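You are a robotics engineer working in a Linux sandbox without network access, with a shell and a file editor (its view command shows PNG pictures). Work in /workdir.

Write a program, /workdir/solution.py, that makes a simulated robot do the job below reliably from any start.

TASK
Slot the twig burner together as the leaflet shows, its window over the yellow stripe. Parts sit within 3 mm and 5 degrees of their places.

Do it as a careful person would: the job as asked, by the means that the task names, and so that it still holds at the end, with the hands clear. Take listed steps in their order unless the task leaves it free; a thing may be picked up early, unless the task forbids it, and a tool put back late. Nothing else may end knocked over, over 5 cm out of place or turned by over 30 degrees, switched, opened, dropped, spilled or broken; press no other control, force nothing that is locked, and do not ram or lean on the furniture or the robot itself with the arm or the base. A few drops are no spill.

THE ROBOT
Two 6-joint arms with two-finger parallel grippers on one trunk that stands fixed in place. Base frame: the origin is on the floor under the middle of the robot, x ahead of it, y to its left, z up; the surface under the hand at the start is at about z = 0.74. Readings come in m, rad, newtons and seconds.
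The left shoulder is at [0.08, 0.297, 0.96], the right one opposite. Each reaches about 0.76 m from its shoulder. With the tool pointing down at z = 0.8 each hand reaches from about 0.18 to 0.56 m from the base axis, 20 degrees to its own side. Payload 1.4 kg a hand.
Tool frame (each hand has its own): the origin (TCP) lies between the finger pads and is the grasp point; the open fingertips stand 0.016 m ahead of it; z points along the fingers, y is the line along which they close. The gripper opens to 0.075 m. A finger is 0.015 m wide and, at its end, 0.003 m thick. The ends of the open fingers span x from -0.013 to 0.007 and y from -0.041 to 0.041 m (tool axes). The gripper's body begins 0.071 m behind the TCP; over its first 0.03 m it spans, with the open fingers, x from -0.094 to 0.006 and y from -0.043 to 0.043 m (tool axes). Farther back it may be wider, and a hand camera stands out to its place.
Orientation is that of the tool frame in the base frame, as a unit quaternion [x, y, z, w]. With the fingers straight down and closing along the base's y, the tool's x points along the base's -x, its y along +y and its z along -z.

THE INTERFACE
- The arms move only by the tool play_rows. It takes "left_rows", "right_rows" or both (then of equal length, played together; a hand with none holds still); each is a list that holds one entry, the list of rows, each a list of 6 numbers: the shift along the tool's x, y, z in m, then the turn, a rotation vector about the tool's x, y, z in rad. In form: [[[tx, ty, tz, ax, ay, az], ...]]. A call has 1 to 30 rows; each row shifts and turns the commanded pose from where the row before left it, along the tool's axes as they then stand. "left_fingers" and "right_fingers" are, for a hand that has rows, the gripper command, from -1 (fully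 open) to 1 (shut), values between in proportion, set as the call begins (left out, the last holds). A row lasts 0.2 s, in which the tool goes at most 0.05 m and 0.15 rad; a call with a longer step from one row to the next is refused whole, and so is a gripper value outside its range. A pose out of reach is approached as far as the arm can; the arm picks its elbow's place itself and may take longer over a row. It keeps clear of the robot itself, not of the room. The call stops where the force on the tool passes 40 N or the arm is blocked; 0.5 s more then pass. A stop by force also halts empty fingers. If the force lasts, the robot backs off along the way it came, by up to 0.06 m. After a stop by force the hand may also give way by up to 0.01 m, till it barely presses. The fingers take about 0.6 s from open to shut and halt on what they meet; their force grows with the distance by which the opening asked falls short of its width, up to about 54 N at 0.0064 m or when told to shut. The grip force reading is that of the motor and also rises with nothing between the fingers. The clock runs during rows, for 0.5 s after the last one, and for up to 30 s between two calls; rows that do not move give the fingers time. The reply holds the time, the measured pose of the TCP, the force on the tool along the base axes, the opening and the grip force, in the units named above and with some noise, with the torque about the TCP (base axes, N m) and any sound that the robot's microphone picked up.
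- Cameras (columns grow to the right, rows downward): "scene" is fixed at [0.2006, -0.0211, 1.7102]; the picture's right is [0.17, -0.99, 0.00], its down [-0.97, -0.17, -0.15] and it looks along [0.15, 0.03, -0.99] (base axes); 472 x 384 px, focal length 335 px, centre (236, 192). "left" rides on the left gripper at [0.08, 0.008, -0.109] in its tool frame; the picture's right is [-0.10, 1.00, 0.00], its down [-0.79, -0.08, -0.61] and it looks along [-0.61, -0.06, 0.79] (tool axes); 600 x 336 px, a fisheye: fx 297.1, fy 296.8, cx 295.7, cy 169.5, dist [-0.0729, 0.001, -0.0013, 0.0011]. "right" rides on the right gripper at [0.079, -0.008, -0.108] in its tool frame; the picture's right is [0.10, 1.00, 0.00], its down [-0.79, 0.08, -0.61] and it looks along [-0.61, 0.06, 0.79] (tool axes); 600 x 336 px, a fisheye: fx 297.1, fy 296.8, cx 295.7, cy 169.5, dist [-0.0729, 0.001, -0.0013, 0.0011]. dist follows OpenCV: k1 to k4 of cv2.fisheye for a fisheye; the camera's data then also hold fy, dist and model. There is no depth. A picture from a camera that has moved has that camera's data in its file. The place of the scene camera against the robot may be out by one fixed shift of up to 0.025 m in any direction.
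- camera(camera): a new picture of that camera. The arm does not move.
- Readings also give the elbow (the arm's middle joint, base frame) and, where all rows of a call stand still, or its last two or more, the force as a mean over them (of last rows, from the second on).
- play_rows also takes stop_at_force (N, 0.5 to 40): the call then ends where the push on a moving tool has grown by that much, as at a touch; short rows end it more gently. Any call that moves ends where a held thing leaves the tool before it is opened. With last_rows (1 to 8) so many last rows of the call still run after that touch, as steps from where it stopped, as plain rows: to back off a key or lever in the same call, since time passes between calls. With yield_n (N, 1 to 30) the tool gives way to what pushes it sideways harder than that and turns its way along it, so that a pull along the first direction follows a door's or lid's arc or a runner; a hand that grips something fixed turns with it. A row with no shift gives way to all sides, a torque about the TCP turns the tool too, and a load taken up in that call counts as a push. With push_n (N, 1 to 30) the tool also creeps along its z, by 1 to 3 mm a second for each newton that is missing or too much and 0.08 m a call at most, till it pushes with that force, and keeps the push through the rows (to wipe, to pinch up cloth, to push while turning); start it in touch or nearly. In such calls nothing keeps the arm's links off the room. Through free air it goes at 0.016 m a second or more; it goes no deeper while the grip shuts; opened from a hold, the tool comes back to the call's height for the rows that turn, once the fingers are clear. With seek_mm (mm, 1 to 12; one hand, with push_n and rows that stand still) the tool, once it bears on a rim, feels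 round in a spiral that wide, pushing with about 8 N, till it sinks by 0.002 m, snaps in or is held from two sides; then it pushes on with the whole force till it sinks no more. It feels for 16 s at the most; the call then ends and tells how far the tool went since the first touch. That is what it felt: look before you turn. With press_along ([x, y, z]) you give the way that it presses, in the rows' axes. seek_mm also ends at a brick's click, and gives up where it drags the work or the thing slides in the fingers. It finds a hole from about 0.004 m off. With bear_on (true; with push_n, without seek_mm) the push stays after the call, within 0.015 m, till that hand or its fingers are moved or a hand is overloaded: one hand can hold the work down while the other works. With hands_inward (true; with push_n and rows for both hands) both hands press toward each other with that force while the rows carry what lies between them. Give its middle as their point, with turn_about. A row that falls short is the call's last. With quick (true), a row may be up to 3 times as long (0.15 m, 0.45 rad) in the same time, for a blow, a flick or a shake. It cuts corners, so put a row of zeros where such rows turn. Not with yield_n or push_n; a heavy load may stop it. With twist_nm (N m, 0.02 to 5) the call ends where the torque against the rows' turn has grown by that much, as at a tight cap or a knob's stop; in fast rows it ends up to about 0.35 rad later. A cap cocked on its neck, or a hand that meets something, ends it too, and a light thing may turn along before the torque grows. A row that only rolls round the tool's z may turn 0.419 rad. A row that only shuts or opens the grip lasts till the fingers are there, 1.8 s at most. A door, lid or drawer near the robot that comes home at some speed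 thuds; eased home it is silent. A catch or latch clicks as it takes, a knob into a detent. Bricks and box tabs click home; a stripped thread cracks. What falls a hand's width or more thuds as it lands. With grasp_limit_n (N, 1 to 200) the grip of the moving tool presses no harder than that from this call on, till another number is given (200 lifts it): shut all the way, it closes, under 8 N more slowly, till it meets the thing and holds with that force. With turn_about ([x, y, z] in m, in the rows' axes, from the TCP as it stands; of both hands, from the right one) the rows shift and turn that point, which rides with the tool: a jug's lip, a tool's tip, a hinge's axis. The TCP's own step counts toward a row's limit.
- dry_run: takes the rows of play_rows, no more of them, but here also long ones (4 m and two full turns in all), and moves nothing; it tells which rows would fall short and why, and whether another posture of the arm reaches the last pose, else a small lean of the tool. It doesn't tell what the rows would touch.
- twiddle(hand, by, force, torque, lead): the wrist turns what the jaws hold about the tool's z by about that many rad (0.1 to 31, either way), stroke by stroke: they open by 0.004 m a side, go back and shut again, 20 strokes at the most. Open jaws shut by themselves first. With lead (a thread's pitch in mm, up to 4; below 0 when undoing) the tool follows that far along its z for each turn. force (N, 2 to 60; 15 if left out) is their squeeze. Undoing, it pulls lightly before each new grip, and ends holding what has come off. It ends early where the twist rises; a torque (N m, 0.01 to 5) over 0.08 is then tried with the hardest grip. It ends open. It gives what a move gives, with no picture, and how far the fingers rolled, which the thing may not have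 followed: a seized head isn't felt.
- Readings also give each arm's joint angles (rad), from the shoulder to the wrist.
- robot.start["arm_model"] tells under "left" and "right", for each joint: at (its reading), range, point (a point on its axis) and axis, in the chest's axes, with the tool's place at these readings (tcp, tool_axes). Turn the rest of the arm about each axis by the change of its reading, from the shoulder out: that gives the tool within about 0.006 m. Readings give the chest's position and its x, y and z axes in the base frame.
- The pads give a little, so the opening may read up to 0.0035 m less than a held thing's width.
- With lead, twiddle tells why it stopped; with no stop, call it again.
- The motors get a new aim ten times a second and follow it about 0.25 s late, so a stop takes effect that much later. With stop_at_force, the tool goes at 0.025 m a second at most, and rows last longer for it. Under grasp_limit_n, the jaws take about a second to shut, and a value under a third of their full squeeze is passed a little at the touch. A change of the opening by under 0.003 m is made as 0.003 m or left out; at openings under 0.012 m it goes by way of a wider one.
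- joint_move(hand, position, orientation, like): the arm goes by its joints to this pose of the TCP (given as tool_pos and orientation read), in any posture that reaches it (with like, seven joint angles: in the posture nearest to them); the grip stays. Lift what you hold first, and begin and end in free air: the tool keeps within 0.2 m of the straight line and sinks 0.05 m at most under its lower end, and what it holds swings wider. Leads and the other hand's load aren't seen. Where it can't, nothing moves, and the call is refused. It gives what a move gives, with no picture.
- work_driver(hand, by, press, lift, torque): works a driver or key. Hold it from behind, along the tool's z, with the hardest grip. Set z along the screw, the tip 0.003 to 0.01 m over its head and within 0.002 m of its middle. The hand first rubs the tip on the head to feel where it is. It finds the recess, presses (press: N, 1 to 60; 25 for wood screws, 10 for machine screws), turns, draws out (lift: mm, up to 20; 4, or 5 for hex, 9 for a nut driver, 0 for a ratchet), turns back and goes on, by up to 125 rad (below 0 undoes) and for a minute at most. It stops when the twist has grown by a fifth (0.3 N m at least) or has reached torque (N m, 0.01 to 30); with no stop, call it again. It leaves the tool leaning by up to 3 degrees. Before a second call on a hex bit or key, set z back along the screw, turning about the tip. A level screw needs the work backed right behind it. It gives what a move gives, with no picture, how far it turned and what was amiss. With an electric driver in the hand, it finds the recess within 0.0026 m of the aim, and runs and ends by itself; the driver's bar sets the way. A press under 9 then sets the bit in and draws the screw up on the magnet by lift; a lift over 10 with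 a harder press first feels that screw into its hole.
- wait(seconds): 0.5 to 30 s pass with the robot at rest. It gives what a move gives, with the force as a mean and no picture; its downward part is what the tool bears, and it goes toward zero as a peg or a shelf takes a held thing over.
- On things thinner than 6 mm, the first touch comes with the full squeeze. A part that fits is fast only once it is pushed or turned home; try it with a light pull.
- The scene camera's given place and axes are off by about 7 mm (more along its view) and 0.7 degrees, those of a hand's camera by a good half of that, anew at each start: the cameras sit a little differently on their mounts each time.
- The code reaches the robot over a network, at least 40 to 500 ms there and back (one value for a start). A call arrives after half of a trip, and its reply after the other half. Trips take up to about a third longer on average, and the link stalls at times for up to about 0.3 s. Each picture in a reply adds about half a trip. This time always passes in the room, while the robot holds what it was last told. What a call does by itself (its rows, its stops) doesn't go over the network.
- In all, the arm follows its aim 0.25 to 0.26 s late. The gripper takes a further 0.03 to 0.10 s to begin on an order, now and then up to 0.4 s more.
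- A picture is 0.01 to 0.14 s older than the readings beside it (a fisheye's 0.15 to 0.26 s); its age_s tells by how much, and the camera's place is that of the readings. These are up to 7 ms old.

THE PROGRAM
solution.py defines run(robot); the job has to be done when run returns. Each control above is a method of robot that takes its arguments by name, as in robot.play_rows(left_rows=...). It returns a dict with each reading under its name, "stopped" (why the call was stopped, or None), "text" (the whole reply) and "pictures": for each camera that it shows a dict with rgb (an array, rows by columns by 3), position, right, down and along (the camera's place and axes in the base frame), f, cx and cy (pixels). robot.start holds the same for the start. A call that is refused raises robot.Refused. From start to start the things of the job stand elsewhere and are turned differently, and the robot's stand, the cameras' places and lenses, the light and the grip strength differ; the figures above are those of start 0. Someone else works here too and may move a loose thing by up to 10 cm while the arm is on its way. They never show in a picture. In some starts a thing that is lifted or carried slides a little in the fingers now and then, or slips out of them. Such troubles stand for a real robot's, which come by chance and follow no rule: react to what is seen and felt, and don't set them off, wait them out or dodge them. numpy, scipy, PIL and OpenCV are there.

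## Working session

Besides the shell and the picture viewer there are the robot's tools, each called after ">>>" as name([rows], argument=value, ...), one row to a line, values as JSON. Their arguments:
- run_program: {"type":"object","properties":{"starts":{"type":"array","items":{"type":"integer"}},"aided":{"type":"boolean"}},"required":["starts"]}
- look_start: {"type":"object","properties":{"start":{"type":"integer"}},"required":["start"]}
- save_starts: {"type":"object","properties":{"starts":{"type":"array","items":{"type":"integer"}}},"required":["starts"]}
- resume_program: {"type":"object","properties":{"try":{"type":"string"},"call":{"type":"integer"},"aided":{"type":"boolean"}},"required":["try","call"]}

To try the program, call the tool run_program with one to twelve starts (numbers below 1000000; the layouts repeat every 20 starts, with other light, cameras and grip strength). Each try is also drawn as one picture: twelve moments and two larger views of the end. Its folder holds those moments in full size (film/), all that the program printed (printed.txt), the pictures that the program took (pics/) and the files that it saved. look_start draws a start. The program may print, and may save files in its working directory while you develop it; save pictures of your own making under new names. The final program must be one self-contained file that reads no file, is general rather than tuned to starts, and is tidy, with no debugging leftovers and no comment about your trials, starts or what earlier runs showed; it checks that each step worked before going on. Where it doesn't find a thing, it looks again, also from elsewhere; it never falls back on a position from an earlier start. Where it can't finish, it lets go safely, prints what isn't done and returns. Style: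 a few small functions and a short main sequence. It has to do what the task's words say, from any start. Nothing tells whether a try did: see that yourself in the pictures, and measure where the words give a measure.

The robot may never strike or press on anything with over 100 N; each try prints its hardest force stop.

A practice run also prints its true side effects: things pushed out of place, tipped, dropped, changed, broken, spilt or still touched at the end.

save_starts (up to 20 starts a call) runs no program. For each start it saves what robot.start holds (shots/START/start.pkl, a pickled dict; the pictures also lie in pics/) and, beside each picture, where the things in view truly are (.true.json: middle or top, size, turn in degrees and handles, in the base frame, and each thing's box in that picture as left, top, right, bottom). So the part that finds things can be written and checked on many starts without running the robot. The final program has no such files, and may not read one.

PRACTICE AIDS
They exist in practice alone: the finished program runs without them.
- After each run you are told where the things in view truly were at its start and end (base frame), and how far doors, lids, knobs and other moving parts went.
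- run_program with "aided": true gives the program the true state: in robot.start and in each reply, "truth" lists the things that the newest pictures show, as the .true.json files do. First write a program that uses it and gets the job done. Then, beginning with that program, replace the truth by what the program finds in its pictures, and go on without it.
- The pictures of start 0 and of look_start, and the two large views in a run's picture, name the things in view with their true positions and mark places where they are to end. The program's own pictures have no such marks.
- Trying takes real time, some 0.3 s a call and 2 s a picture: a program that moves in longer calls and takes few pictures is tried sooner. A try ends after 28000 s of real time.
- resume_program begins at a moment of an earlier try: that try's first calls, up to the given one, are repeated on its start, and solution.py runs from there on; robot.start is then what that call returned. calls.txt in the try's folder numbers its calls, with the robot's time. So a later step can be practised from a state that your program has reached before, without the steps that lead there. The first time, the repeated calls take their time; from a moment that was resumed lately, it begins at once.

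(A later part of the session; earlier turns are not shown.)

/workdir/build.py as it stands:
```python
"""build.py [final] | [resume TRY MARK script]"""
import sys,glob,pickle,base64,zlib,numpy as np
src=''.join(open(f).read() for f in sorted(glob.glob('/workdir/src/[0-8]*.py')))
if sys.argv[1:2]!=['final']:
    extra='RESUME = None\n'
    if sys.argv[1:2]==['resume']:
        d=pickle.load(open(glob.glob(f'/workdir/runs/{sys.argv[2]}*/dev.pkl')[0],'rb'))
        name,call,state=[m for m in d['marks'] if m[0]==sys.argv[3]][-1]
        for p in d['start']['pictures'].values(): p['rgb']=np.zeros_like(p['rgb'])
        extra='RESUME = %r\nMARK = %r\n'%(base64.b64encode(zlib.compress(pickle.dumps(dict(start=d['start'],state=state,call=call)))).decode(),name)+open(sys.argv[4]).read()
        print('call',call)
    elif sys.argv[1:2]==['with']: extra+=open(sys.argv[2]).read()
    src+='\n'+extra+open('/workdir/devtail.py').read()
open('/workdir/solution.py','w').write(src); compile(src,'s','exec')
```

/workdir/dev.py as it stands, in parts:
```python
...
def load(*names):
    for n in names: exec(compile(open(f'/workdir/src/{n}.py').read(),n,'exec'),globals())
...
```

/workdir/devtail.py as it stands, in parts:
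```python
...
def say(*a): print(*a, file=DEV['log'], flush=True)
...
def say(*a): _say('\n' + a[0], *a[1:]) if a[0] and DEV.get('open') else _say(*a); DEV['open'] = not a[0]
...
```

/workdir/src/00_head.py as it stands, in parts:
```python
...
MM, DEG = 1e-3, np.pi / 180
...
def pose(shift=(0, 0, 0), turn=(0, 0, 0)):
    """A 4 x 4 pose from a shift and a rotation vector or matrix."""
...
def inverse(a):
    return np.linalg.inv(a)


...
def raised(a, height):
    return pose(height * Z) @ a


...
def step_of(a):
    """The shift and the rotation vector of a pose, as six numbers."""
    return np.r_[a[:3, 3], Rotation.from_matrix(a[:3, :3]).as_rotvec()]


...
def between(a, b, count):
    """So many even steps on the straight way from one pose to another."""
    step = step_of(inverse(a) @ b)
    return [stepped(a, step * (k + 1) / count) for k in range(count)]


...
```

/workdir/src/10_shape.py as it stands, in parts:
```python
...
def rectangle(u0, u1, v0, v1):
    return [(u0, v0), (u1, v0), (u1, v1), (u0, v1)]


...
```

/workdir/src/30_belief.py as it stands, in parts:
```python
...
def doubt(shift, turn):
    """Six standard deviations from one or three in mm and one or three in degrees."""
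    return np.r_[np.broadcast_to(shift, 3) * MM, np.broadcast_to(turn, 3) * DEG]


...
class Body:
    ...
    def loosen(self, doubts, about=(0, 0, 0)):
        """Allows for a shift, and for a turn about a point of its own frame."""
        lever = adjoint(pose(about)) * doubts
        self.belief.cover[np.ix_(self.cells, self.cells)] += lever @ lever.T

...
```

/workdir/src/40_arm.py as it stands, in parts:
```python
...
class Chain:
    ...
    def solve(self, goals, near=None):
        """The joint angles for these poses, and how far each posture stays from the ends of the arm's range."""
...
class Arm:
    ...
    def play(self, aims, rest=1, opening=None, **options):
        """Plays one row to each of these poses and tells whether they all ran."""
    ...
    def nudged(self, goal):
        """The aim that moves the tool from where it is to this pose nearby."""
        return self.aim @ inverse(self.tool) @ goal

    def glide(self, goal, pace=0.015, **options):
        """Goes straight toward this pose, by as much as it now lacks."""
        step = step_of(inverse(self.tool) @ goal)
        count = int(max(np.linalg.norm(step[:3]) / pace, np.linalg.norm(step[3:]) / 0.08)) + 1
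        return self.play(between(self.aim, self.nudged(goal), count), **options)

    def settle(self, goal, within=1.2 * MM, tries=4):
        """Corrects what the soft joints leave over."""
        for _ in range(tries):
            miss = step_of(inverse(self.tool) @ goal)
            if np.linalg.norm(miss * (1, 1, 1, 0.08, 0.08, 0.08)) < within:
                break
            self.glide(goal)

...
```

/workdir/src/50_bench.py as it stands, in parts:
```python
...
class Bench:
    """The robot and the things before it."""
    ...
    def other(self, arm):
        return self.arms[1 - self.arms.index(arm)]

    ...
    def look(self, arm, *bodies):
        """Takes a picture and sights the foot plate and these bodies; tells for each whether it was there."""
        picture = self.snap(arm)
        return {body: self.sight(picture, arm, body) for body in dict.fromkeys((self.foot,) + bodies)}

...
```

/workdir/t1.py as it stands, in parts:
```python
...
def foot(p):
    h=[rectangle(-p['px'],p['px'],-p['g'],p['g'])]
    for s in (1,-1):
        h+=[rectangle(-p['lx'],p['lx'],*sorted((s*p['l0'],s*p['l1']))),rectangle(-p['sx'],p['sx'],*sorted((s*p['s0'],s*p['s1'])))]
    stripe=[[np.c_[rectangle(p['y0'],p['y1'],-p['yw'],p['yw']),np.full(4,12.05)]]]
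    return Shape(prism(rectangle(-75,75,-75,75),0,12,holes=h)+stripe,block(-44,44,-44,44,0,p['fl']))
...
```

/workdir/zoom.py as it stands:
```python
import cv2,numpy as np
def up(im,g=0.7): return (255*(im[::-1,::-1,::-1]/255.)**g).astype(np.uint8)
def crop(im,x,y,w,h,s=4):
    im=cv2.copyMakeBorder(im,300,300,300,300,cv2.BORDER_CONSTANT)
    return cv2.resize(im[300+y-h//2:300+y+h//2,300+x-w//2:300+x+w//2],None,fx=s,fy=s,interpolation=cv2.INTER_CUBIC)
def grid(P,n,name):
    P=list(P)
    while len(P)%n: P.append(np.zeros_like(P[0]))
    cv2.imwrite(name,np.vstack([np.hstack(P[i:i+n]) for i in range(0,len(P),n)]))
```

```bash
cd /workdir && cat exp_motion.py | head -60; ls -la runs/007_start0 runs/006_start8 | head -30; head -c 1500 runs/010_start4/calls.txt; cat t9.py | head -40
```

```text
def run(robot):
    A={s:Arm(robot,s) for s in ('left','right')}
    K={s:Kin(robot.start,s) for s in A}
    T=truth_of(robot.start)
    f=np.array(T['burner foot plate'][0]['centre'])
    log=[]
    A['right'].go([0.3,-0.35,0.96],ori(0))
    L=A['left'];k=K['left']
    p0,R0=f+[0.02,0,0.115],ori(0,15)
    L.go(p0+[0,0,0.05],R0,fingers=0.9); L.go(p0,R0)
    q0=k.ik(p0,R0)[0]; pm,Rm=k.fk(q0)[:2]
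    def play(seq,tag,pic=False,hold=1):
        rows=[]
        for p,R in seq:
            rows.append(list(map(float,L.cR.T@(p-L.cp)))+list(map(float,Rot.from_matrix(L.cR.T@R).as_rotvec()))); L.cp,L.cR=p,R
        r=robot.play_rows(left_rows=[rows+[[0.]*6]*hold]); r.pop('truth',None)
        e=dict(tag=tag,r=r,cmd=(L.cp,L.cR))
        if pic: e['pic']=robot.camera(camera='left')['pictures']['left']
        log.append(e)
    def J(d): 
        p,R=k.fk(q0+d)[:2]; return p-pm+p0,R@Rm.T@R0
    def C(*d): return p0+np.array(d)*1e-3,R0
    E=np.eye(6)
    for j in range(6):
        for s in (1,-1,1,-1):
            play([J(E[j]*s*0.03),J(E[j]*s*0.03),J(E[j]*s*0.015),J(E[j]*0)],('back',j,s),True,2)
    for n in range(12): play([C(0,0.3*max(0,n-3),10),C(0,0.3*max(0,n-3),10),C(0,0.3*max(0,n-3),5),C(0,0.3*max(0,n-3),0)],('vert',n))
    for n in range(12):
        c=np.array([0,0.3*max(0,n-3),0]); qq=k.ik(*C(*c))[0]-q0; d=np.array([1,-1,1,1,1,1])*0.025
        play([J(qq+d),J(qq+d),J(qq+d),J(qq+d/2),J(qq)],('all',n))
    for n in range(12):
        c=np.array([0,0.3*max(0,n-3),0]); qq=k.ik(*C(*c))[0]-q0; d=np.array([1,-1,1,1,1,1])*0.02
        play([J(qq+d*(-0.8)**i) for i in range(9)]+[J(qq)],('dither',n))
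    for n in range(12):
        c=np.array([0,0.3*max(0,n-3),0]); qq=k.ik(*C(*c))[0]-q0; d=np.array([1,-1,1,1,1,1])*0.025
        play([J(qq+d),J(qq+d),J(qq+d),J(qq)],('fast',n))
    for n in range(30): play([C(0,0.4*n,0)],('creep',n),hold=0)
    play([C(0,0,0)],('reset',0))
    for a in (4,5,6,7,8,9,10,12,14,-4,-5,-6,-7,-8,-9,-10,-12,-14):
        q=k.ik(np.array(log[-1]['r']['left_tool_pos']),Rot.from_quat(log[-1]['r']['left_orientation']).as_matrix())[0]-q0
        c=E[0]*q[0]
        play([J(c),J(c+E[0]*a*1e-3),J(c)],('pulse',a))
    pickle.dump((robot.start,log),open('log.pkl','wb'))
runs/006_start8:
total 14968
drwxr-xr-x  4 agent agent     4096 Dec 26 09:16 .
drwxr-xr-x 14 agent agent     4096 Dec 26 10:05 ..
-rw-r--r--  1 agent agent      903 Jan  1  1970 calls.txt
drwxr-xr-x  2 agent agent     4096 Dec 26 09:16 film
-rw-r--r--  1 agent agent  1289245 Jan  1  1970 film.png
-rw-r--r--  1 agent agent 14001889 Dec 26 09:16 log.pkl
drwxr-xr-x  2 agent agent     4096 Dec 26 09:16 pics
-rw-r--r--  1 agent agent      184 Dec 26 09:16 printed.txt
-rw-r--r--  1 agent agent     4470 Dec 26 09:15 solution.py

runs/007_start0:
total 17376
drwxr-xr-x  4 agent agent     4096 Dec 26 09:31 .
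drwxr-xr-x 14 agent agent     4096 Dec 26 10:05 ..
-rw-r--r--  1 agent agent     2991 Jan  1  1970 calls.txt
drwxr-xr-x  2 agent agent     4096 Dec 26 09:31 film
-rw-r--r--  1 agent agent  1228618 Jan  1  1970 film.png
-rw-r--r--  1 agent agent 16534024 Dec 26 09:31 log.pkl
drwxr-xr-x  2 agent agent     4096 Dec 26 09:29 pics
-rw-r--r--  1 agent agent        0 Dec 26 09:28 printed.txt
-rw-r--r--  1 agent agent     5568 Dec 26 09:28 solution.py
1 1.9 s play_rows
2 5.0 s play_rows
3 5.3 s camera
4 8.1 s play_rows
5 8.6 s camera
6 11.6 s play_rows
7 11.9 s camera
8 15.3 s play_rows
9 18.0 s play_rows
10 18.3 s camera
11 21.4 s play_rows
12 21.8 s camera
13 25.1 s play_rows
14 29.5 s play_rows
15 29.8 s camera
16 34.0 s play_rows
17 34.4 s camera
18 36.0 s play_rows
19 37.2 s play_rows
20 38.5 s play_rows
21 40.0 s play_rows
22 41.1 s play_rows
23 42.3 s play_rows
24 43.6 s play_rows
25 43.9 s camera
26 45.9 s play_rows
27 47.7 s play_rows
28 48.0 s camera
29 55.0 s play_rows
30 55.3 s camera
31 58.9 s play_rows
32 59.2 s camera
33 60.8 s play_rows
34 62.0 s play_rows
35 62.4 s camera
36 62.9 s camera
37 65.3 s play_rows
38 65.6 s camera
39 66.1 s camera
40 67.5 s play_rows
41 68.6 s play_rows
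42 69.9 s play_rows
43 71.1 s play_rows
44 72.3 s play_rows
45 72.6 s camera
46 73.1 s camera
47 74.5 s play_rows
48 75.7 s play_rows
49 76.9 s play_rows
50 78.1 s play_rows
51 79.3 s play_rows
52 80.5 s play_rows
53 82.7 s play_rows
54 83.0 s camera
55 83.5 s camera
56 85.5 s play_rows
57 87.1 s play_rows
58 87.4 s camera
59 87.8 s camera
60 91.1 s play_rows
61 96.2 s play_rows
62 96.5 s camera
63 100.3 s play_rows
64 100.7 s camera
65 102.2 s play_rows
66 103.5 s play_rows
67 104.6 s play_rows
68 105.8 s play_rows
69 107.0 s play_rows
70 108.4 s play_rows
71 109.6 s play_rows
72 110.8 s play_rows
73 112.0 s play_rows
74 113.2 s play_rows
75 113.6 s camera
76 115.6 s play_rows
77 117.4 s play_rows
78 117.7 s camera
79 120.8 s plfrom t1 import *
from lib0 import Kin
np.set_printoptions(precision=1)
par.update(px=41.6,g=26.5,lx=41.6,l0=29.2,l1=43.2,sx=25.7,s0=46.05,s1=50.1,y0=-70.85,y1=-60.85,yw=30)
S=foot(par)
for s,c in ((0,(.375,.075)),(8,(.425,.075))):
    st,log=pickle.load(open(f'runs/007_start{s}/log.pkl','rb')); K=Kin(st,'left'); W=pose((*c,.74))
    print('== start',s); pl=None;rows=[]
    for e in log:
        if e['tag'][0]!='back': continue
        pic=Picture(e['pic'])
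        pl,ed=fit_one(pic,S,inverse(pic.given)@W) if pl is None else fit_one(pic,S,pl,(2e-3,.01))
        rows.append((e,pic.given,pl,ed.firm))
    D0=rows[0][1]@rows[0][2]
    for j in range(6):
        out=[]
        for e,g,pl,firm in rows[4*j:4*j+4]:
            q=np.array(e['r']['left_joint angles'])[[0,1,3,4,5,6]]; p,R,J,P=K.fk(q)
            tw=np.r_[np.cross(P[j],J[3:,j]),J[3:,j]]; h=-adjoint(inverse(D0))@tw
            y=step_of(inverse(D0)@g@pl); qc=K.ik(*e['cmd'],q)[0]
            out.append(((h@firm@y)/(h@firm@h)*1e3,(q-qc)[j]*1e3,*(y[:3]*1e3)))
        out=np.array(out); print('joint',j,'true-read',out[:,0],'read-cmd',out[:,1],'x',out[:,2],'y',out[:,3],'z',out[:,4])
    for kind in ('vert','all','dither','fast','creep'):
        E=[]
        for e in log:
            if e['tag'][0]==kind:
                T=tool_of(e['r'],'left'); C=pose(*e['cmd']); tip=C[:3,:3].T@(0,0,-.11)
                E.append((carry(T,tip)-carry(C,tip))*1e3)
        E=np.array(E); print(kind,'x',E[:,0],'y',E[:,1],'z',E[:,2],sep=' ')
    P=[e for e in log if e['tag'][0] in('reset','pulse')]
    az=[np.arctan2(e['r']['left_tool_pos'][1]-.297,e['r']['left_tool_pos'][0]-.08)*1e3 for e in P]
    print('pulse',[(e['tag'][1],round(float(d),1)) for e,d in zip(P[1:],np.diff(az))])
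```

```bash
cd /workdir && cat > exp3.py <<'E'
def RESUME_RUN(robot):
    b = Bench(robot); arm = next(a for a in b.arms if a.held); part = arm.held
    base = arm.aim; out = []; at = np.zeros(3)
    for n in range(160):
        size = (1, 2, 4, 8)[n % 4]
        at = np.clip(at + b.rng.normal(size=3) * size * MM, -.012, .012)
        turn = b.rng.normal(size=3) * .01 if n >= 100 else np.zeros(3)
        goal = pose(at + .005 * Z) @ base @ pose(turn=turn)
        arm.play(between(arm.aim, goal, 1 + (n % 8 > 3) * 2), rest=1)
        out.append((arm.chain.solve(arm.aim, arm.angles)[0], arm.angles, arm.reply[arm.side + '_joint angles'], arm.reply[arm.side + '_contact_force'], arm.read, arm.aim))
    pickle.dump((out, vars(arm.chain), part.place), open('lag.pkl', 'wb'))
E
python3 build.py resume 008 'fit left liner' exp3.py
```

```text
call 82
```

>>> resume_program(try="008_start4", call=82)

```text
start 4: the program ran to its end; ended at 352 s after 160 calls; force stops 0; side effects: camp liner0 is still touched; picture: runs/011_start4/film.png
truly, at the start (base frame, m): side plate middle [0.446, 0.246, 0.808], turned 0.0 degrees; side plate middle [0.446, 0.21, 0.808], turned 0.0 degrees; plain plate middle [0.446, 0.174, 0.801], turned 0.0 degrees; window plate middle [0.446, 0.138, 0.801], turned 0.0 degrees; fire grate middle [0.416, -0.316, 0.752], turned -107.0 degrees; firebrick liner middle [0.424, -0.113, 0.803], turned -70.0 degrees; firebrick liner middle [0.442, -0.162, 0.803], turned -70.0 degrees; flue top middle [0.267, -0.144, 0.75], turned 152.0 degrees; lower pot bar middle [0.298, 0.229, 0.762], turned 2.0 degrees; upper pot bar middle [0.299, 0.189, 0.762], turned 2.0 degrees; liner comb middle [0.433, -0.137, 0.752], turned -70.0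 degrees; burner foot plate middle [0.375, 0.025, 0.746], turned -90.0 degrees; leaflet middle [0.646, -0.034, 0.873], turned -96.0 degrees; bar comb middle [0.299, 0.209, 0.749], turned -88.0 degrees; plate comb middle [0.446, 0.192, 0.756], turned -90.0 degrees; blanket middle [0.419, -0.477, 0.763], its own corners [[0.283, -0.474, 0.741], [0.389, -0.522, 0.741], [0.487, -0.43, 0.745], [0.446, -0.562, 0.741]], 21% lying open
truly, at the end (base frame, m): side plate middle [0.446, 0.246, 0.808], turned 0.0 degrees; side plate middle [0.446, 0.21, 0.808], turned 0.0 degrees; plain plate middle [0.446, 0.174, 0.801], turned 0.0 degrees; window plate middle [0.446, 0.138, 0.801], turned 0.0 degrees; fire grate middle [0.376, 0.024, 0.756], turned -90.0 degrees; firebrick liner middle [0.356, 0.066, 0.824], turned -89.0 degrees; firebrick liner middle [0.442, -0.162, 0.803], turned -70.0 degrees; flue top middle [0.267, -0.144, 0.75], turned 152.0 degrees; lower pot bar middle [0.298, 0.229, 0.762], turned 2.0 degrees; upper pot bar middle [0.299, 0.189, 0.762], turned 2.0 degrees; bar comb middle [0.299, 0.209, 0.749], turned -88.0 degrees; burner foot plate middle [0.375, 0.025, 0.746], turned -90.0 degrees; plate comb middle [0.446, 0.192, 0.756], turned -90.0 degrees; liner comb middle [0.433, -0.137, 0.752], turned -70.0 degrees; leaflet middle [0.646, -0.034, 0.873], turned -96.0 degrees
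calls 242 pics 0 cpu 2
```

```bash
cd /workdir && cat > plot.py <<'E'
import cv2,numpy as np
def scatter(sets,path='/workdir/view/a.png',n=3,w=480,h=360):
    ims=[]
    for title,x,y,*c in sets:
        im=np.full((h,w,3),255,np.uint8); x=np.array(x,float);y=np.array(y,float)
        x0,x1,y0,y1=x.min(),x.max(),y.min(),y.max()
        f=lambda a,b:(int(30+(a-x0)/(x1-x0+1e-9)*(w-50)),int(h-25-(b-y0)/(y1-y0+1e-9)*(h-55)))
        cv2.line(im,f(0,y0),f(0,y1),(200,200,200));cv2.line(im,f(x0,0),f(x1,0),(200,200,200))
        for i,(a,b) in enumerate(zip(x,y)): cv2.circle(im,f(a,b),2,(0,0,255) if c and c[0][i] else (255,0,0),-1)
        cv2.putText(im,f'{title} x {x0:.1f}..{x1:.1f} y {y0:.1f}..{y1:.1f}',(5,15),0,.45,(0,0,0));cv2.rectangle(im,(0,0),(w-1,h-1),(0,0,0)); ims.append(im)
    while len(ims)%n: ims.append(ims[0]*0)
    cv2.imwrite(path,np.vstack([np.hstack(ims[i:i+n]) for i in range(0,len(ims),n)]))
E
cat > t15.py <<'E'
from dev import *
from plot import scatter
out,ch,place=pickle.load(open('runs/011_start4/lag.pkl','rb'))
qc=np.array([o[0] for o in out])*1e3;q=np.array([o[1] for o in out])*1e3
S=[]
for j in range(6): S.append((f'j{j} went vs (cmd-prev)',(qc[1:,j]-q[:-1,j]),(q[1:,j]-q[:-1,j]),np.arange(1,160)%8>3))
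for j in range(6): S.append((f'j{j} lag vs went',(q[1:,j]-q[:-1,j]),(qc[1:,j]-q[1:,j]),np.arange(1,160)%8>3))
scatter(S)
E
python3 t15.py
```

```text
(no output)
```

View /workdir/view/a.png

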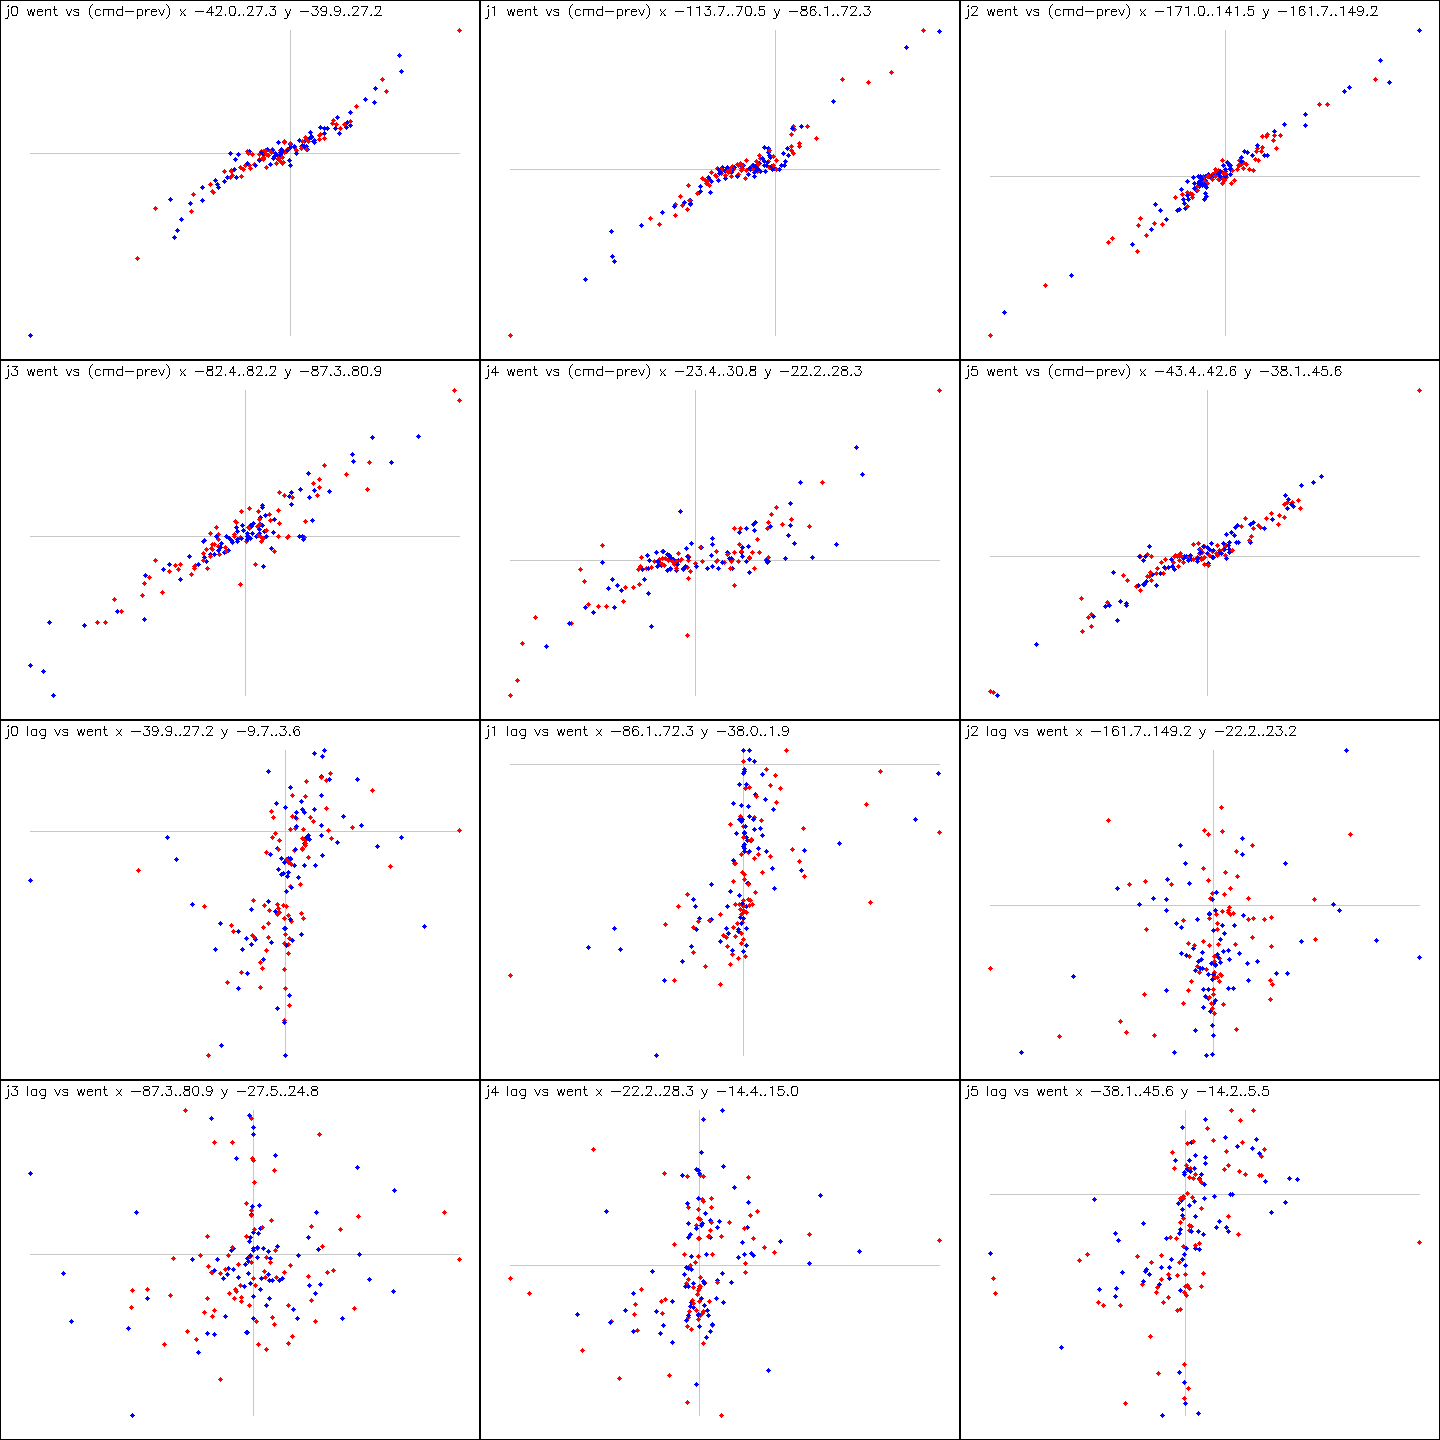

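```bash
cd /workdir && cat > t15.py <<'E'
from dev import *
from plot import scatter
np.set_printoptions(precision=1)
out,ch,place=pickle.load(open('runs/011_start4/lag.pkl','rb'))
qc=np.array([o[0] for o in out])*1e3;q=np.array([o[1] for o in out])*1e3; qr=np.array([o[2] for o in out])[:,[0,1,3,4,5,6]]*1e3
print((q-qr).std(0),(q-qr).mean(0))
for i in range(1,45): print(i,'dc',qc[i]-qc[i-1],'lag',qc[i]-q[i],'went',q[i]-q[i-1],'F',out[i][3])
E
python3 t15.py | sed 's/  */ /g'
```

```text
[0.7 1.4 2.3 2. 1.1 1.1] [-0.5 0. 0.4 -0.4 -0.3 -0.2]
1 dc [ 6.6 -0.9 -2. 4.2 1.4 6.6] lag [ 2.4 -9.2 -6.3 -4. 5.1 4.8] went [ 5.5 6.9 -14.8 11.6 0.7 3.8] F [-3.2, -4.2, -2.9]
2 dc [ 6.5 2.9 -11. 9.3 1.4 6.5] lag [ 3.3 -5.4 -13.8 1.1 6.5 3.7] went [ 5.7 -0.9 -3.5 4.2 -0.1 7.7] F [-0.8, -0.8, -3.0]
3 dc [ -3.5 9. -33.1 23.4 -0.7 -3.5] lag [ 1.2 -4.6 -12.6 2.9 4.4 2.2] went [ -1.5 8.2 -34.4 21.7 1.3 -2. ] F [-1.1, -1.2, -2.5]
4 dc [ 1. -3.3 7.7 -4.2 0.2 1. ] lag [ 0.6 -6.8 -10.2 -0.3 4.5 1.3] went [ 1.6 -1.1 5.3 -1. 0.2 1.9] F [0.0, 0.0, -2.5]
5 dc [-1.8 4.4 -5.4 0.6 -0.4 -1.8] lag [ 0.9 -3.1 -15.9 3.1 2.8 -0.1] went [-2.2 0.8 0.4 -2.7 1.3 -0.4] F [-3.1, -3.0, -2.7]
6 dc [ 3.7 -15. 26.3 -10.5 0.8 3.7] lag [ 1.5 -19.4 -5.8 -1.7 3.9 3.3] went [ 3.1 1.2 16.2 -5.7 -0.4 0.3] F [1.2, 1.4, -1.7]
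7 dc [ 13.9 29.7 -76.2 49.3 2.9 13.8] lag [ 1.8 -3.1 -18.8 6.5 6.3 2.5] went [ 13.6 13.4 -63.3 41.1 0.6 14.7] F [-1.1, -1.0, -2.3]
8 dc [ 2. -18.3 33.1 -14.3 0.4 2. ] lag [ 0.8 -16.6 -11.1 0.7 4.2 2.5] went [ 3. -4.9 25.4 -8.5 2.4 1.9] F [3.6, 4.2, -1.8]
9 dc [ 1.9 -0.8 0.8 0.5 0.4 1.9] lag [ 1.9 -18.5 -10.6 1.1 6. 3.4] went [ 0.8 1.1 0.3 0.1 -1.3 1.1] F [-0.4, -0.1, -2.6]
10 dc [-19.6 8.2 -8.3 -3.9 -4. -19.6] lag [ -3.2 -10.5 -9.4 -1.1 1.1 -2.5] went [-14.5 0.2 -9.6 -1.7 0.9 -13.6] F [-0.7, -1.6, -2.5]
11 dc [ -15.5 81. -151.4 67.4 -3.3 -15.5] lag [ -0.3 -1.1 -21.9 11.1 -2.2 -0.3] went [ -18.4 71.7 -138.9 55.2 -0. -17.7] F [-1.0, -1.0, -2.8]
12 dc [ -1.3 -11.2 20.5 -9.5 -0.3 -1.3] lag [ -2.4 -16.8 1.1 -2.8 -2.4 -5.1] went [ 0.8 4.4 -2.5 4.4 -0. 3.5] F [3.2, 3.8, -1.0]
13 dc [ -3.5 -12.8 28.8 -16.6 -0.8 -3.5] lag [ -3.4 -22.3 -11.1 -2. -1.7 -3.9] went [ -2.5 -7.3 41. -17.4 -1.4 -4.7] F [0.7, 1.4, -2.1]
14 dc [ -4.5 -20.3 38.2 -18.7 -1. -4.5] lag [ -3. -18.6 -13.9 -0.2 -2.1 -5.2] went [ -5. -24. 41. -20.6 -0.6 -3.3] F [0.4, -0.1, -1.7]
15 dc [ -0.5 2.3 12. -14.4 -0.1 -0.5] lag [ -3.2 -13. -18.4 3.2 -3.4 -2.8] went [ -0.3 -3.3 16.5 -17.7 1.3 -2.9] F [-0.1, -0.7, -2.3]
16 dc [ 1.2 4.4 -9.2 5. 0.3 1.2] lag [ -4.5 -8.9 -22.2 8.3 -3.8 -3.5] went [ 2.5 0.3 -5.4 -0.1 0.6 1.9] F [-3.0, -3.2, -3.8]
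17 dc [ 4.5 0.5 3.1 -2.7 1. 4.5] lag [ -2. -9.5 -13.4 3.7 -3.1 1.3] went [ 2. 1. -5.7 2. 0.3 -0.3] F [-3.4, -3.7, -3.1]
18 dc [ -8.2 -13.2 9.3 2.3 -1.8 -8.2] lag [ -4.9 -23.6 -1.3 -0.7 -3.9 -4.2] went [-5.3 0.9 -2.8 6.7 -1. -2.7] F [1.0, 1.3, -2.5]
19 dc [-13.3 -46. 91.6 -48.2 -2.9 -13.2] lag [ -1.2 -24.2 -0.7 -7.6 -5.3 -5. ] went [-17. -45.4 91. -41.3 -1.5 -12.4] F [0.9, 0.7, -0.9]
20 dc [ 0.3 1.3 1.6 -2.8 0.1 0.3] lag [ -1.4 -22.8 -1.3 -5.3 -5.1 -2.9] went [ 0.4 -0. 2.2 -5.1 -0.1 -1.9] F [0.6, 2.0, -1.4]
21 dc [ 4. -6. 14.2 -7.4 0.9 4. ] lag [ -0.4 -24.8 -1.2 -5.9 -4.6 -0.2] went [ 3.1 -4. 14.1 -6.8 0.3 1.3] F [1.1, 1.2, -2.1]
22 dc [ 2.7 16.4 -2.8 -13.1 0.6 2.7] lag [-0.3 -8.2 -7.9 -3. -3.3 1. ] went [ 2.6 -0.2 3.9 -16. -0.7 1.4] F [0.9, 2.0, -1.5]
23 dc [ 11. 48.2 -76.6 30.5 2.3 10.9] lag [ 0.2 -5.2 -17.2 4.8 -1.6 1.5] went [ 10.5 45.2 -67.4 22.7 0.7 10.5] F [-1.5, -0.7, -2.3]
24 dc [ 2.3 0.5 -2. 1.9 0.5 2.2] lag [-0.5 -8.5 -8.3 0.5 -3.2 1. ] went [ 3. 3.8 -10.8 6.2 2. 2.7] F [-0.7, -0.6, -3.1]
25 dc [ -2.2 -0.3 12.3 -12.4 -0.5 -2.2] lag [-1.7 -9. -6.6 -2.3 -2. -0.4] went [-1. 0.2 10.6 -9.6 -1.6 -0.8] F [0.1, -0.6, -2.1]
26 dc [-1.7 -9.7 5.1 4.2 -0.4 -1.7] lag [ -1. -17.1 -12.2 3. -1.7 -0.6] went [-2.3 -1.7 10.8 -1. -0.7 -1.5] F [0.5, 0.5, -2.4]
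27 dc [-18.4 -52. 124.9 -76.3 -3.9 -18.3] lag [ -9.3 -21.4 -5.1 14. 5.2 -14.2] went [-10.1 -47.7 117.7 -87.3 -10.8 -4.6] F [0.9, 2.2, -3.2]
28 dc [ 0.9 2.7 -4.7 2.2 0.2 0.9] lag [ -8.2 -18.3 -10.5 16.5 5.5 -13.2] went [-0.1 -0.4 0.7 -0.3 -0. -0.1] F [-0.1, 1.3, -2.4]
29 dc [ 1.2 3.2 -9.4 6.4 0.3 1.2] lag [ -7.6 -18.3 -9.9 14.4 4.2 -12.5] went [ 0.6 3.1 -10.1 8.5 1.5 0.6] F [-0.8, 0.3, -2.6]
30 dc [ 1.4 4.2 -6. 2. 0.3 1.4] lag [ -6. -14.4 -15.3 16.2 4.6 -11. ] went [-0.2 0.3 -0.6 0.2 -0. -0.2] F [-1.0, -0.4, -3.1]
31 dc [ 14.7 28.1 -47.8 22.5 3.1 14.6] lag [ 2.2 -8.4 -13.2 4.4 4.1 1. ] went [ 6.4 22.2 -49.9 34.3 3.6 2.7] F [-0.5, -1.6, -3.4]
32 dc [ 0.3 -0.3 0.6 -0.2 0.1 0.3] lag [ 0.8 -7.2 -14.1 3.9 3.9 -0.4] went [ 1.7 -1.5 1.5 0.3 0.3 1.7] F [0.5, 0.3, -2.2]
33 dc [-2.8 -3.6 -0.4 3.4 -0.6 -2.8] lag [ -0.7 -10.7 -14.4 4.6 3.6 -2.2] went [-1.2 -0.1 -0. 2.7 -0.3 -1. ] F [-0.2, -0.2, -2.7]
34 dc [ 4.4 9.3 -36. 27.5 0.9 4.3] lag [ 1. -2.7 -21.8 7.2 4.1 1.7] went [ 2.7 1.2 -28.6 24.9 0.4 0.4] F [-2.5, -3.5, -3.6]
35 dc [-12.6 -21.8 65. -45.7 -2.7 -12.6] lag [ -4.3 -18.6 -10. 7.3 2.7 -5.8] went [ -7.3 -5.8 53.2 -45.7 -1.3 -5. ] F [0.1, 2.1, -2.7]
36 dc [-0.2 -0.5 0.8 -0.4 -0. -0.2] lag [ -4.5 -19.1 -9.8 7.6 2.7 -6. ] went [ 0. 0.1 0.6 -0.7 0. 0. ] F [0.3, 2.1, -2.1]
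37 dc [-0.5 -2. -3.2 5.1 -0.1 -0.5] lag [ -4.9 -20.6 -13.1 12.3 2.6 -6.3] went [-0.1 -0.5 0.1 0.4 -0. -0.1] F [0.7, 0.4, -2.2]
38 dc [ 0.1 0.7 5.6 -6.2 0. 0.1] lag [ -5.3 -18.3 -10.7 8.8 1.1 -6.5] went [ 0.5 -1.7 3.1 -2.7 1.5 0.2] F [0.4, 1.8, -2.6]
39 dc [-10.3 -31.5 34.4 -4.8 -2.2 -10.3] lag [ -6.6 -20.9 -4.7 19.3 11.3 -11.6] went [ -9. -28.8 28.4 -15.3 -12.4 -5.2] F [0.2, 3.3, -3.0]
40 dc [ 0. 0.8 8.5 -9.2 0. 0. ] lag [ -7.1 -20.2 -2.9 16.6 10.9 -14.1] went [ 0.6 0. 6.7 -6.4 0.3 2.6] F [0.8, 1.9, -2.8]
41 dc [ 7. 20.8 -28.6 9.2 1.5 7. ] lag [ -1.4 -3.9 -18.5 17. 9.6 -6.2] went [ 1.4 4.5 -13.1 8.7 2.9 -0.9] F [-2.8, -3.2, -2.4]
42 dc [11.1 -6.7 15. -6.2 2.4 11.1] lag [ 0.7 -11. -3.7 8.5 6.1 -1.8] went [9. 0.4 0.2 2.3 5.8 6.6] F [0.5, 0.3, -2.0]
43 dc [ 2.7 -25.3 27.4 -1.5 0.6 2.7] lag [ -0.2 -18.5 -8.3 23.3 8.7 -2.6] went [ 3.5 -17.8 31.9 -16.4 -2. 3.5] F [0.8, 1.5, -2.2]
44 dc [ 1. -0.1 0.9 -0.6 0.2 1. ] lag [ 0.1 -18.6 -8.3 23.4 8.8 -2.3] went [ 0.8 -0.1 0.9 -0.7 0.2 0.7] F [-0.3, 0.5, -2.5]
```

```bash
cd /workdir && cat > exp2.py <<'E'
def RESUME_RUN(robot):
    b = Bench(robot); arm = next(a for a in b.arms if a.held); part = arm.held; other = b.other(arm)
    H = HALF[part.name.split()[-1]]
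    flip = pose(turn=part.seat[:3, :3])
    sy = np.sign(part.seat[1, 3]) or 1
    for kind, sx, roll, pitch, *more in KINDS:
        wins = 0
        piv = pose((sx * H[0] * MM, sy * H[1] * MM, 0))
        def S(): return b.foot.pose @ part.seat @ inverse(flip) @ pose(part.entry * Z) @ piv
        def now():
            e = step_of(inverse(S()) @ part.pose @ inverse(flip) @ piv); return e[:3] / MM * (sx, sy, 1)
        for n in range(TRIALS):
            err = pose(np.r_[b.rng.normal(size=2) * .6 * MM, b.rng.normal() * .3 * MM], b.rng.normal() * .3 * DEG * Z)
            def g(x, y, z, r=1, p=1): return S() @ err @ pose(np.array([x * sx, y * sy, z]) * MM, np.array([-r * roll * sy, p * pitch * sx, 0]) * DEG) @ inverse(piv) @ flip @ inverse(part.place)
            arm.glide(raised(arm.tool, .02 if now()[2] < 5 else .005), pace=.008)
            tr = []
            arm.glide(g(-4, -3, 10)); arm.settle(g(-4, -3, 8), 1.5 * MM, 2)
            if n % 6 == 0: part.loosen(doubt(.3, .3), part.height * Z); b.look(arm, part); b.look(other, part)
            STRAT[kind](arm, g, lambda: (tr.append(now()), now())[1], *more)
            z = (inverse(b.foot.pose @ part.seat) @ part.pose)[2, 3] / MM
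            wins += z < 2
            say(kind, *tr, round(z, 1), 'OK' if z < 2 else '--')
        print(kind, sx, roll, pitch, more, wins, 'of', TRIALS)
def through(arm, lag, goals, pace=0.0025):
    aims = [arm.aim]
    for goal in goals:
        to = lag @ goal; s = step_of(inverse(aims[-1]) @ to)
        aims += between(aims[-1], to, int(max(np.linalg.norm(s[:3]) / pace, np.linalg.norm(s[3:]) / .02)) + 1)
    arm.play(aims[1:])
def E(arm, g, rec, press):
    arm.glide(g(-4, -3, 3), pace=.003)
    lag = arm.nudged(g(-4, -3, 0)) @ inverse(g(-4, -3, 0))
    through(arm, lag, [g(-4, -3, -press)]); rec()
    for y in (1, 5, 9, 13, 17):
        through(arm, lag, [g(-4, y, -press - y / 6)], .0015); p = rec()
        if p[1] > 3: return
        if p[2] < -3: break
    else: return
    through(arm, lag, [g(-4, 8, -7), g(10, 8, -7)]); rec()
    through(arm, lag, [g(10, 6, -8, 0, 1), g(10, 4, -9, 0, -.3), g(3, 0, -22, 0, 0)]); rec()
STRAT = dict(E=E); KINDS = [('E', s, r, 4, p) for s in (1, -1) for r, p in ((6, 3), (6, 6), (0, 4))]; TRIALS = 6
HALF = dict(liner=(41, 6.5), grate=(41, 26), plate=(25, 1.5))
E
python3 build.py resume 008 'fit left liner' exp2.py
```

```text
call 82
```

>>> resume_program(try="008_start4", call=82)

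```text
start 4: the program ran to its end; ended at 719 s after 346 calls; force stops 0; side effects: camp liner0 is still touched; picture: runs/012_start4/film.png
truly, at the start (base frame, m): side plate middle [0.446, 0.246, 0.808], turned 0.0 degrees; side plate middle [0.446, 0.21, 0.808], turned 0.0 degrees; plain plate middle [0.446, 0.174, 0.801], turned 0.0 degrees; window plate middle [0.446, 0.138, 0.801], turned 0.0 degrees; fire grate middle [0.416, -0.316, 0.752], turned -107.0 degrees; firebrick liner middle [0.424, -0.113, 0.803], turned -70.0 degrees; firebrick liner middle [0.442, -0.162, 0.803], turned -70.0 degrees; flue top middle [0.267, -0.144, 0.75], turned 152.0 degrees; lower pot bar middle [0.298, 0.229, 0.762], turned 2.0 degrees; upper pot bar middle [0.299, 0.189, 0.762], turned 2.0 degrees; liner comb middle [0.433, -0.137, 0.752], turned -70.0 degrees; burner foot plate middle [0.375, 0.025, 0.746], turned -90.0 degrees; leaflet middle [0.646, -0.034, 0.873], turned -96.0 degrees; bar comb middle [0.299, 0.209, 0.749], turned -88.0 degrees; plate comb middle [0.446, 0.192, 0.756], turned -90.0 degrees; blanket middle [0.419, -0.477, 0.763], its own corners [[0.283, -0.474, 0.741], [0.389, -0.522, 0.741], [0.487, -0.43, 0.745], [0.446, -0.562, 0.741]], 21% lying open
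truly, at the end (base frame, m): side plate middle [0.446, 0.246, 0.808], turned 0.0 degrees; side plate middle [0.446, 0.21, 0.808], turned 0.0 degrees; plain plate middle [0.446, 0.174, 0.801], turned 0.0 degrees; window plate middle [0.446, 0.138, 0.801], turned 0.0 degrees; fire grate middle [0.375, 0.025, 0.756], turned -90.0 degrees; firebrick liner middle [0.375, 0.062, 0.801], turned -90.0 degrees; firebrick liner middle [0.442, -0.162, 0.803], turned -70.0 degrees; flue top middle [0.267, -0.144, 0.75], turned 152.0 degrees; lower pot bar middle [0.298, 0.229, 0.762], turned 2.0 degrees; upper pot bar middle [0.299, 0.189, 0.762], turned 2.0 degrees; burner foot plate middle [0.375, 0.025, 0.746], turned -90.0 degrees; bar comb middle [0.299, 0.209, 0.749], turned -88.0 degrees; plate comb middle [0.446, 0.192, 0.756], turned -90.0 degrees; liner comb middle [0.433, -0.137, 0.752], turned -70.0 degrees; leaflet middle [0.646, -0.034, 0.873], turned -96.0 degrees
E 1 6 4 [3] 1 of 6
E 1 6 4 [6] 3 of 6
E 1 0 4 [4] 6 of 6
E -1 6 4 [3] 4 of 6
E -1 6 4 [6] 6 of 6
E -1 0 4 [4] 3 of 6
calls 428 pics 12 cpu 4
```

```bash
cd /workdir && grep -v '^look' runs/012*/log.txt | grep . | sed 's/  */ /g; s/\[ /\[/g' | cut -c1-250
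```

```text
E [-3. -1.4 -1.2] [-1.9 0.1 -1.6] [-1.8 0.4 -1.9] [-2.2 0.9 -3.1] [-0.6 0.5 -6.7] [1.4 0.6 -9. ] -0.6 OK
E [-3.1 -3.7 -0.9] [-1.3 2.2 2.6] [-2.6 6.1 1.4] 12.4 --
E [-3.1 -4.7 -1.5] [-1.1 0.2 0.6] [-1.6 3.6 -0.1] 11.2 --
E [-4.1 -3.3 -1.5] [-2.4 0.1 -0.2] [-1.5 4.8 -0.3] 11.0 --
E [-2.5 -3.6 0.2] [-0.7 -1.2 -0. ] [-0.6 2.8 -0.5] [-0.6 5.8 -0.3] 11.0 --
E [-2.1 -2.4 -0.9] [1. 2.3 3.3] [0.7 6.7 2.5] 13.5 --
E [-3.4 -2.8 -1.8] [-0.6 -0.3 -1.3] [-1. -0.2 -2.4] [-0.4 0.2 -2.5] [-0.7 0.8 -2.5] [-0.3 1.4 -3.1] [2.7 0.6 -2. ] [1.1 -0.5 -9.1] -0.9 OK
E [-5.5 -2.1 -1.9] [-5.5 0.3 -1.9] [-5.8 0.7 -1.9] [-5.9 1.3 -2.6] [-5.8 1.3 -2.6] [-5.7 2. -2.7] 9.3 --
E [-4.7 -4.3 -1.8] [-3.6 -3.8 -1.8] [-2.4 -0.2 -3. ] [1.9 0.5 -6. ] [1.4 -0.6 -9.3] -1.5 OK
E [-2.8 -0.7 1. ] [-0.5 3.2 1.5] 12.5 --
E [-2.7 -0.6 -5.3] [-2.6 -0.1 -3.5] [1.4 1.6 -5.3] [0.7 0. -9.2] -1.2 OK
E [-4.9 -3.4 -1.6] [-2.3 2.6 0.5] [-2.9 6.5 -0.4] 10.6 --
E [-1.6 -2.2 -0.5] [-1.4 -1.8 -0.4] [-1.4 0.5 -3.2] [1.3 0.2 -6.3] [2.6 -1.7 -9.1] -1.2 OK
E [-4.2 -2.7 -0.4] [-3.7 -2.3 -0.5] [-3.1 -0.7 -0.7] [-5. 0.9 -6.8] [0.8 0.3 -8.5] [2.4 -1.5 -9.3] -1.1 OK
E [-5.2 -2.4 -0.8] [-4.1 -2.2 -0.5] [-3.9 -0.9 -1.1] [-5.8 0.6 -6.4] [0.8 0.7 -8.1] [2.2 -1.6 -9.4] -1.5 OK
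E [-4.9 -3.1 -0.6] [-3. -0.6 -0.8] [-2.3 0.8 -3.2] [0.9 0.3 -6.2] [2.6 -1.3 -9.1] -1.1 OK
E [-3.2 -3.6 -0.6] [-3.6 -2.8 -0.6] [-3.4 -0.1 -3.3] [0.8 0.2 -7.9] [2.8 -1.8 -9.3] -1.4 OK
E [-3.1 -3.7 -0.7] [-2.9 -4. -0.8] [-2.6 -2.1 -0.4] [-2.6 -0.2 -6.7] [1.2 -0.1 -8. ] [2.9 -2.2 -9.1] -0.9 OK
E [-3.6 -1.7 -4.3] [-5.6 1.8 0.6] [-6.9 5. -0.4] 11.4 --
E [-5.7 -2.3 -1.4] [-8.9 1.4 3.1] [-9.8 3.5 2.3] 14.0 --
E [-5.5 -2.1 -1.4] [-5.4 -0.8 -2.8] [-5.4 -0.4 -2.7] [-5. -0.6 -4. ] [-0.1 -0.6 -8.6] [0.8 -0.1 -9.5] -1.4 OK
E [-4.7 -1.7 -1.1] [-4. -0.5 -2.9] [-4.2 0. -3.5] [-0.5 -0.4 -8.7] [1. 0.1 -9.7] -1.3 OK
E [-4.3 -1.7 -2.2] [-5. -1.1 -3.4] [-0.5 -0. -8.1] [0.7 0.2 -9.5] -1.3 OK
E [-5.8 -1.9 -1.7] [-6. -0.5 -1.7] [-5.2 -0.6 -2.4] [-5.1 -0.2 -2.1] [-4.4 -0.4 -3.2] [-0.4 -0.6 -8.3] [0.7 -0.8 -9.3] -0.9 OK
E [-5.6 -1.4 -4.5] [-5.3 -0.6 -6. ] [-2.6 -0.1 -8.4] [1. 0.5 -9.2] -0.9 OK
E [-4.1 -3.1 -1.9] [-3.9 -2.8 -1.9] [-3.7 -1.3 -2.2] [-3. -0.2 -5.7] [-0.8 -0.1 -8.3] [1.2 0.2 -9.8] -1.5 OK
E [-4.2 -1.9 -5.3] [-4.8 -0.3 -2.4] [-4.5 0. -2.4] [-4.3 -0. -3.7] [-0.4 0.1 -7.8] [0.4 0.2 -9.1] -0.7 OK
E [-5. -1.3 -2. ] [-4.8 -1.6 -2.3] [-4.7 -0.9 -5.7] [0.1 -0.3 -8.6] [1.8 0.5 -10. ] -1.8 OK
E [-4.5 -3.2 -1.9] [-4. -1.9 -2. ] [-4.1 -0.6 -3.4] [-0. -0.3 -8.5] [0.8 0.2 -9.4] -1.1 OK
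E [-3.6 -4.1 -2. ] [-2.9 -3.3 -2.3] [-3.1 -2.7 -2. ] [-1.8 -0.5 -7.7] [-0.3 -0.3 -8.3] [1.2 0.3 -9.6] -1.4 OK
E [-3.5 -1. -3.5] [-3. -0.7 -6.3] [-0.4 0.8 -8.8] [1. 0.9 -9.3] -0.6 OK
E [-5.9 0.5 0.1] [-6.1 0.7 -0.8] [-6.7 3.9 -0.6] 10.3 --
E [-7.3 -0.9 -0. ] [-8.3 0.2 -1.7] [-8.2 0.3 -2.8] [-8. 0.4 -3.4] [-0.1 0.7 -8. ] [-0.2 0.1 -9.1] -1.0 OK
E [-5.7 -0.1 -0.9] [-5.3 0.6 -0.9] [-5.6 1.1 -0.8] [-5.2 2.3 -1.1] [-5.2 5.3 -1.1] 9.8 --
E [-5.9 -3.2 0.9] [-6.2 -0.9 -0.2] [-5.2 4.2 -0.7] 10.2 --
E [-5.7 -1.1 0.6] [-6.3 -0.3 -1.6] [-6.2 0.2 -1.5] [-7. 0.5 -3.4] [-0.6 0.6 -8.3] [-0.7 -0. -9. ] -0.7 OK
```

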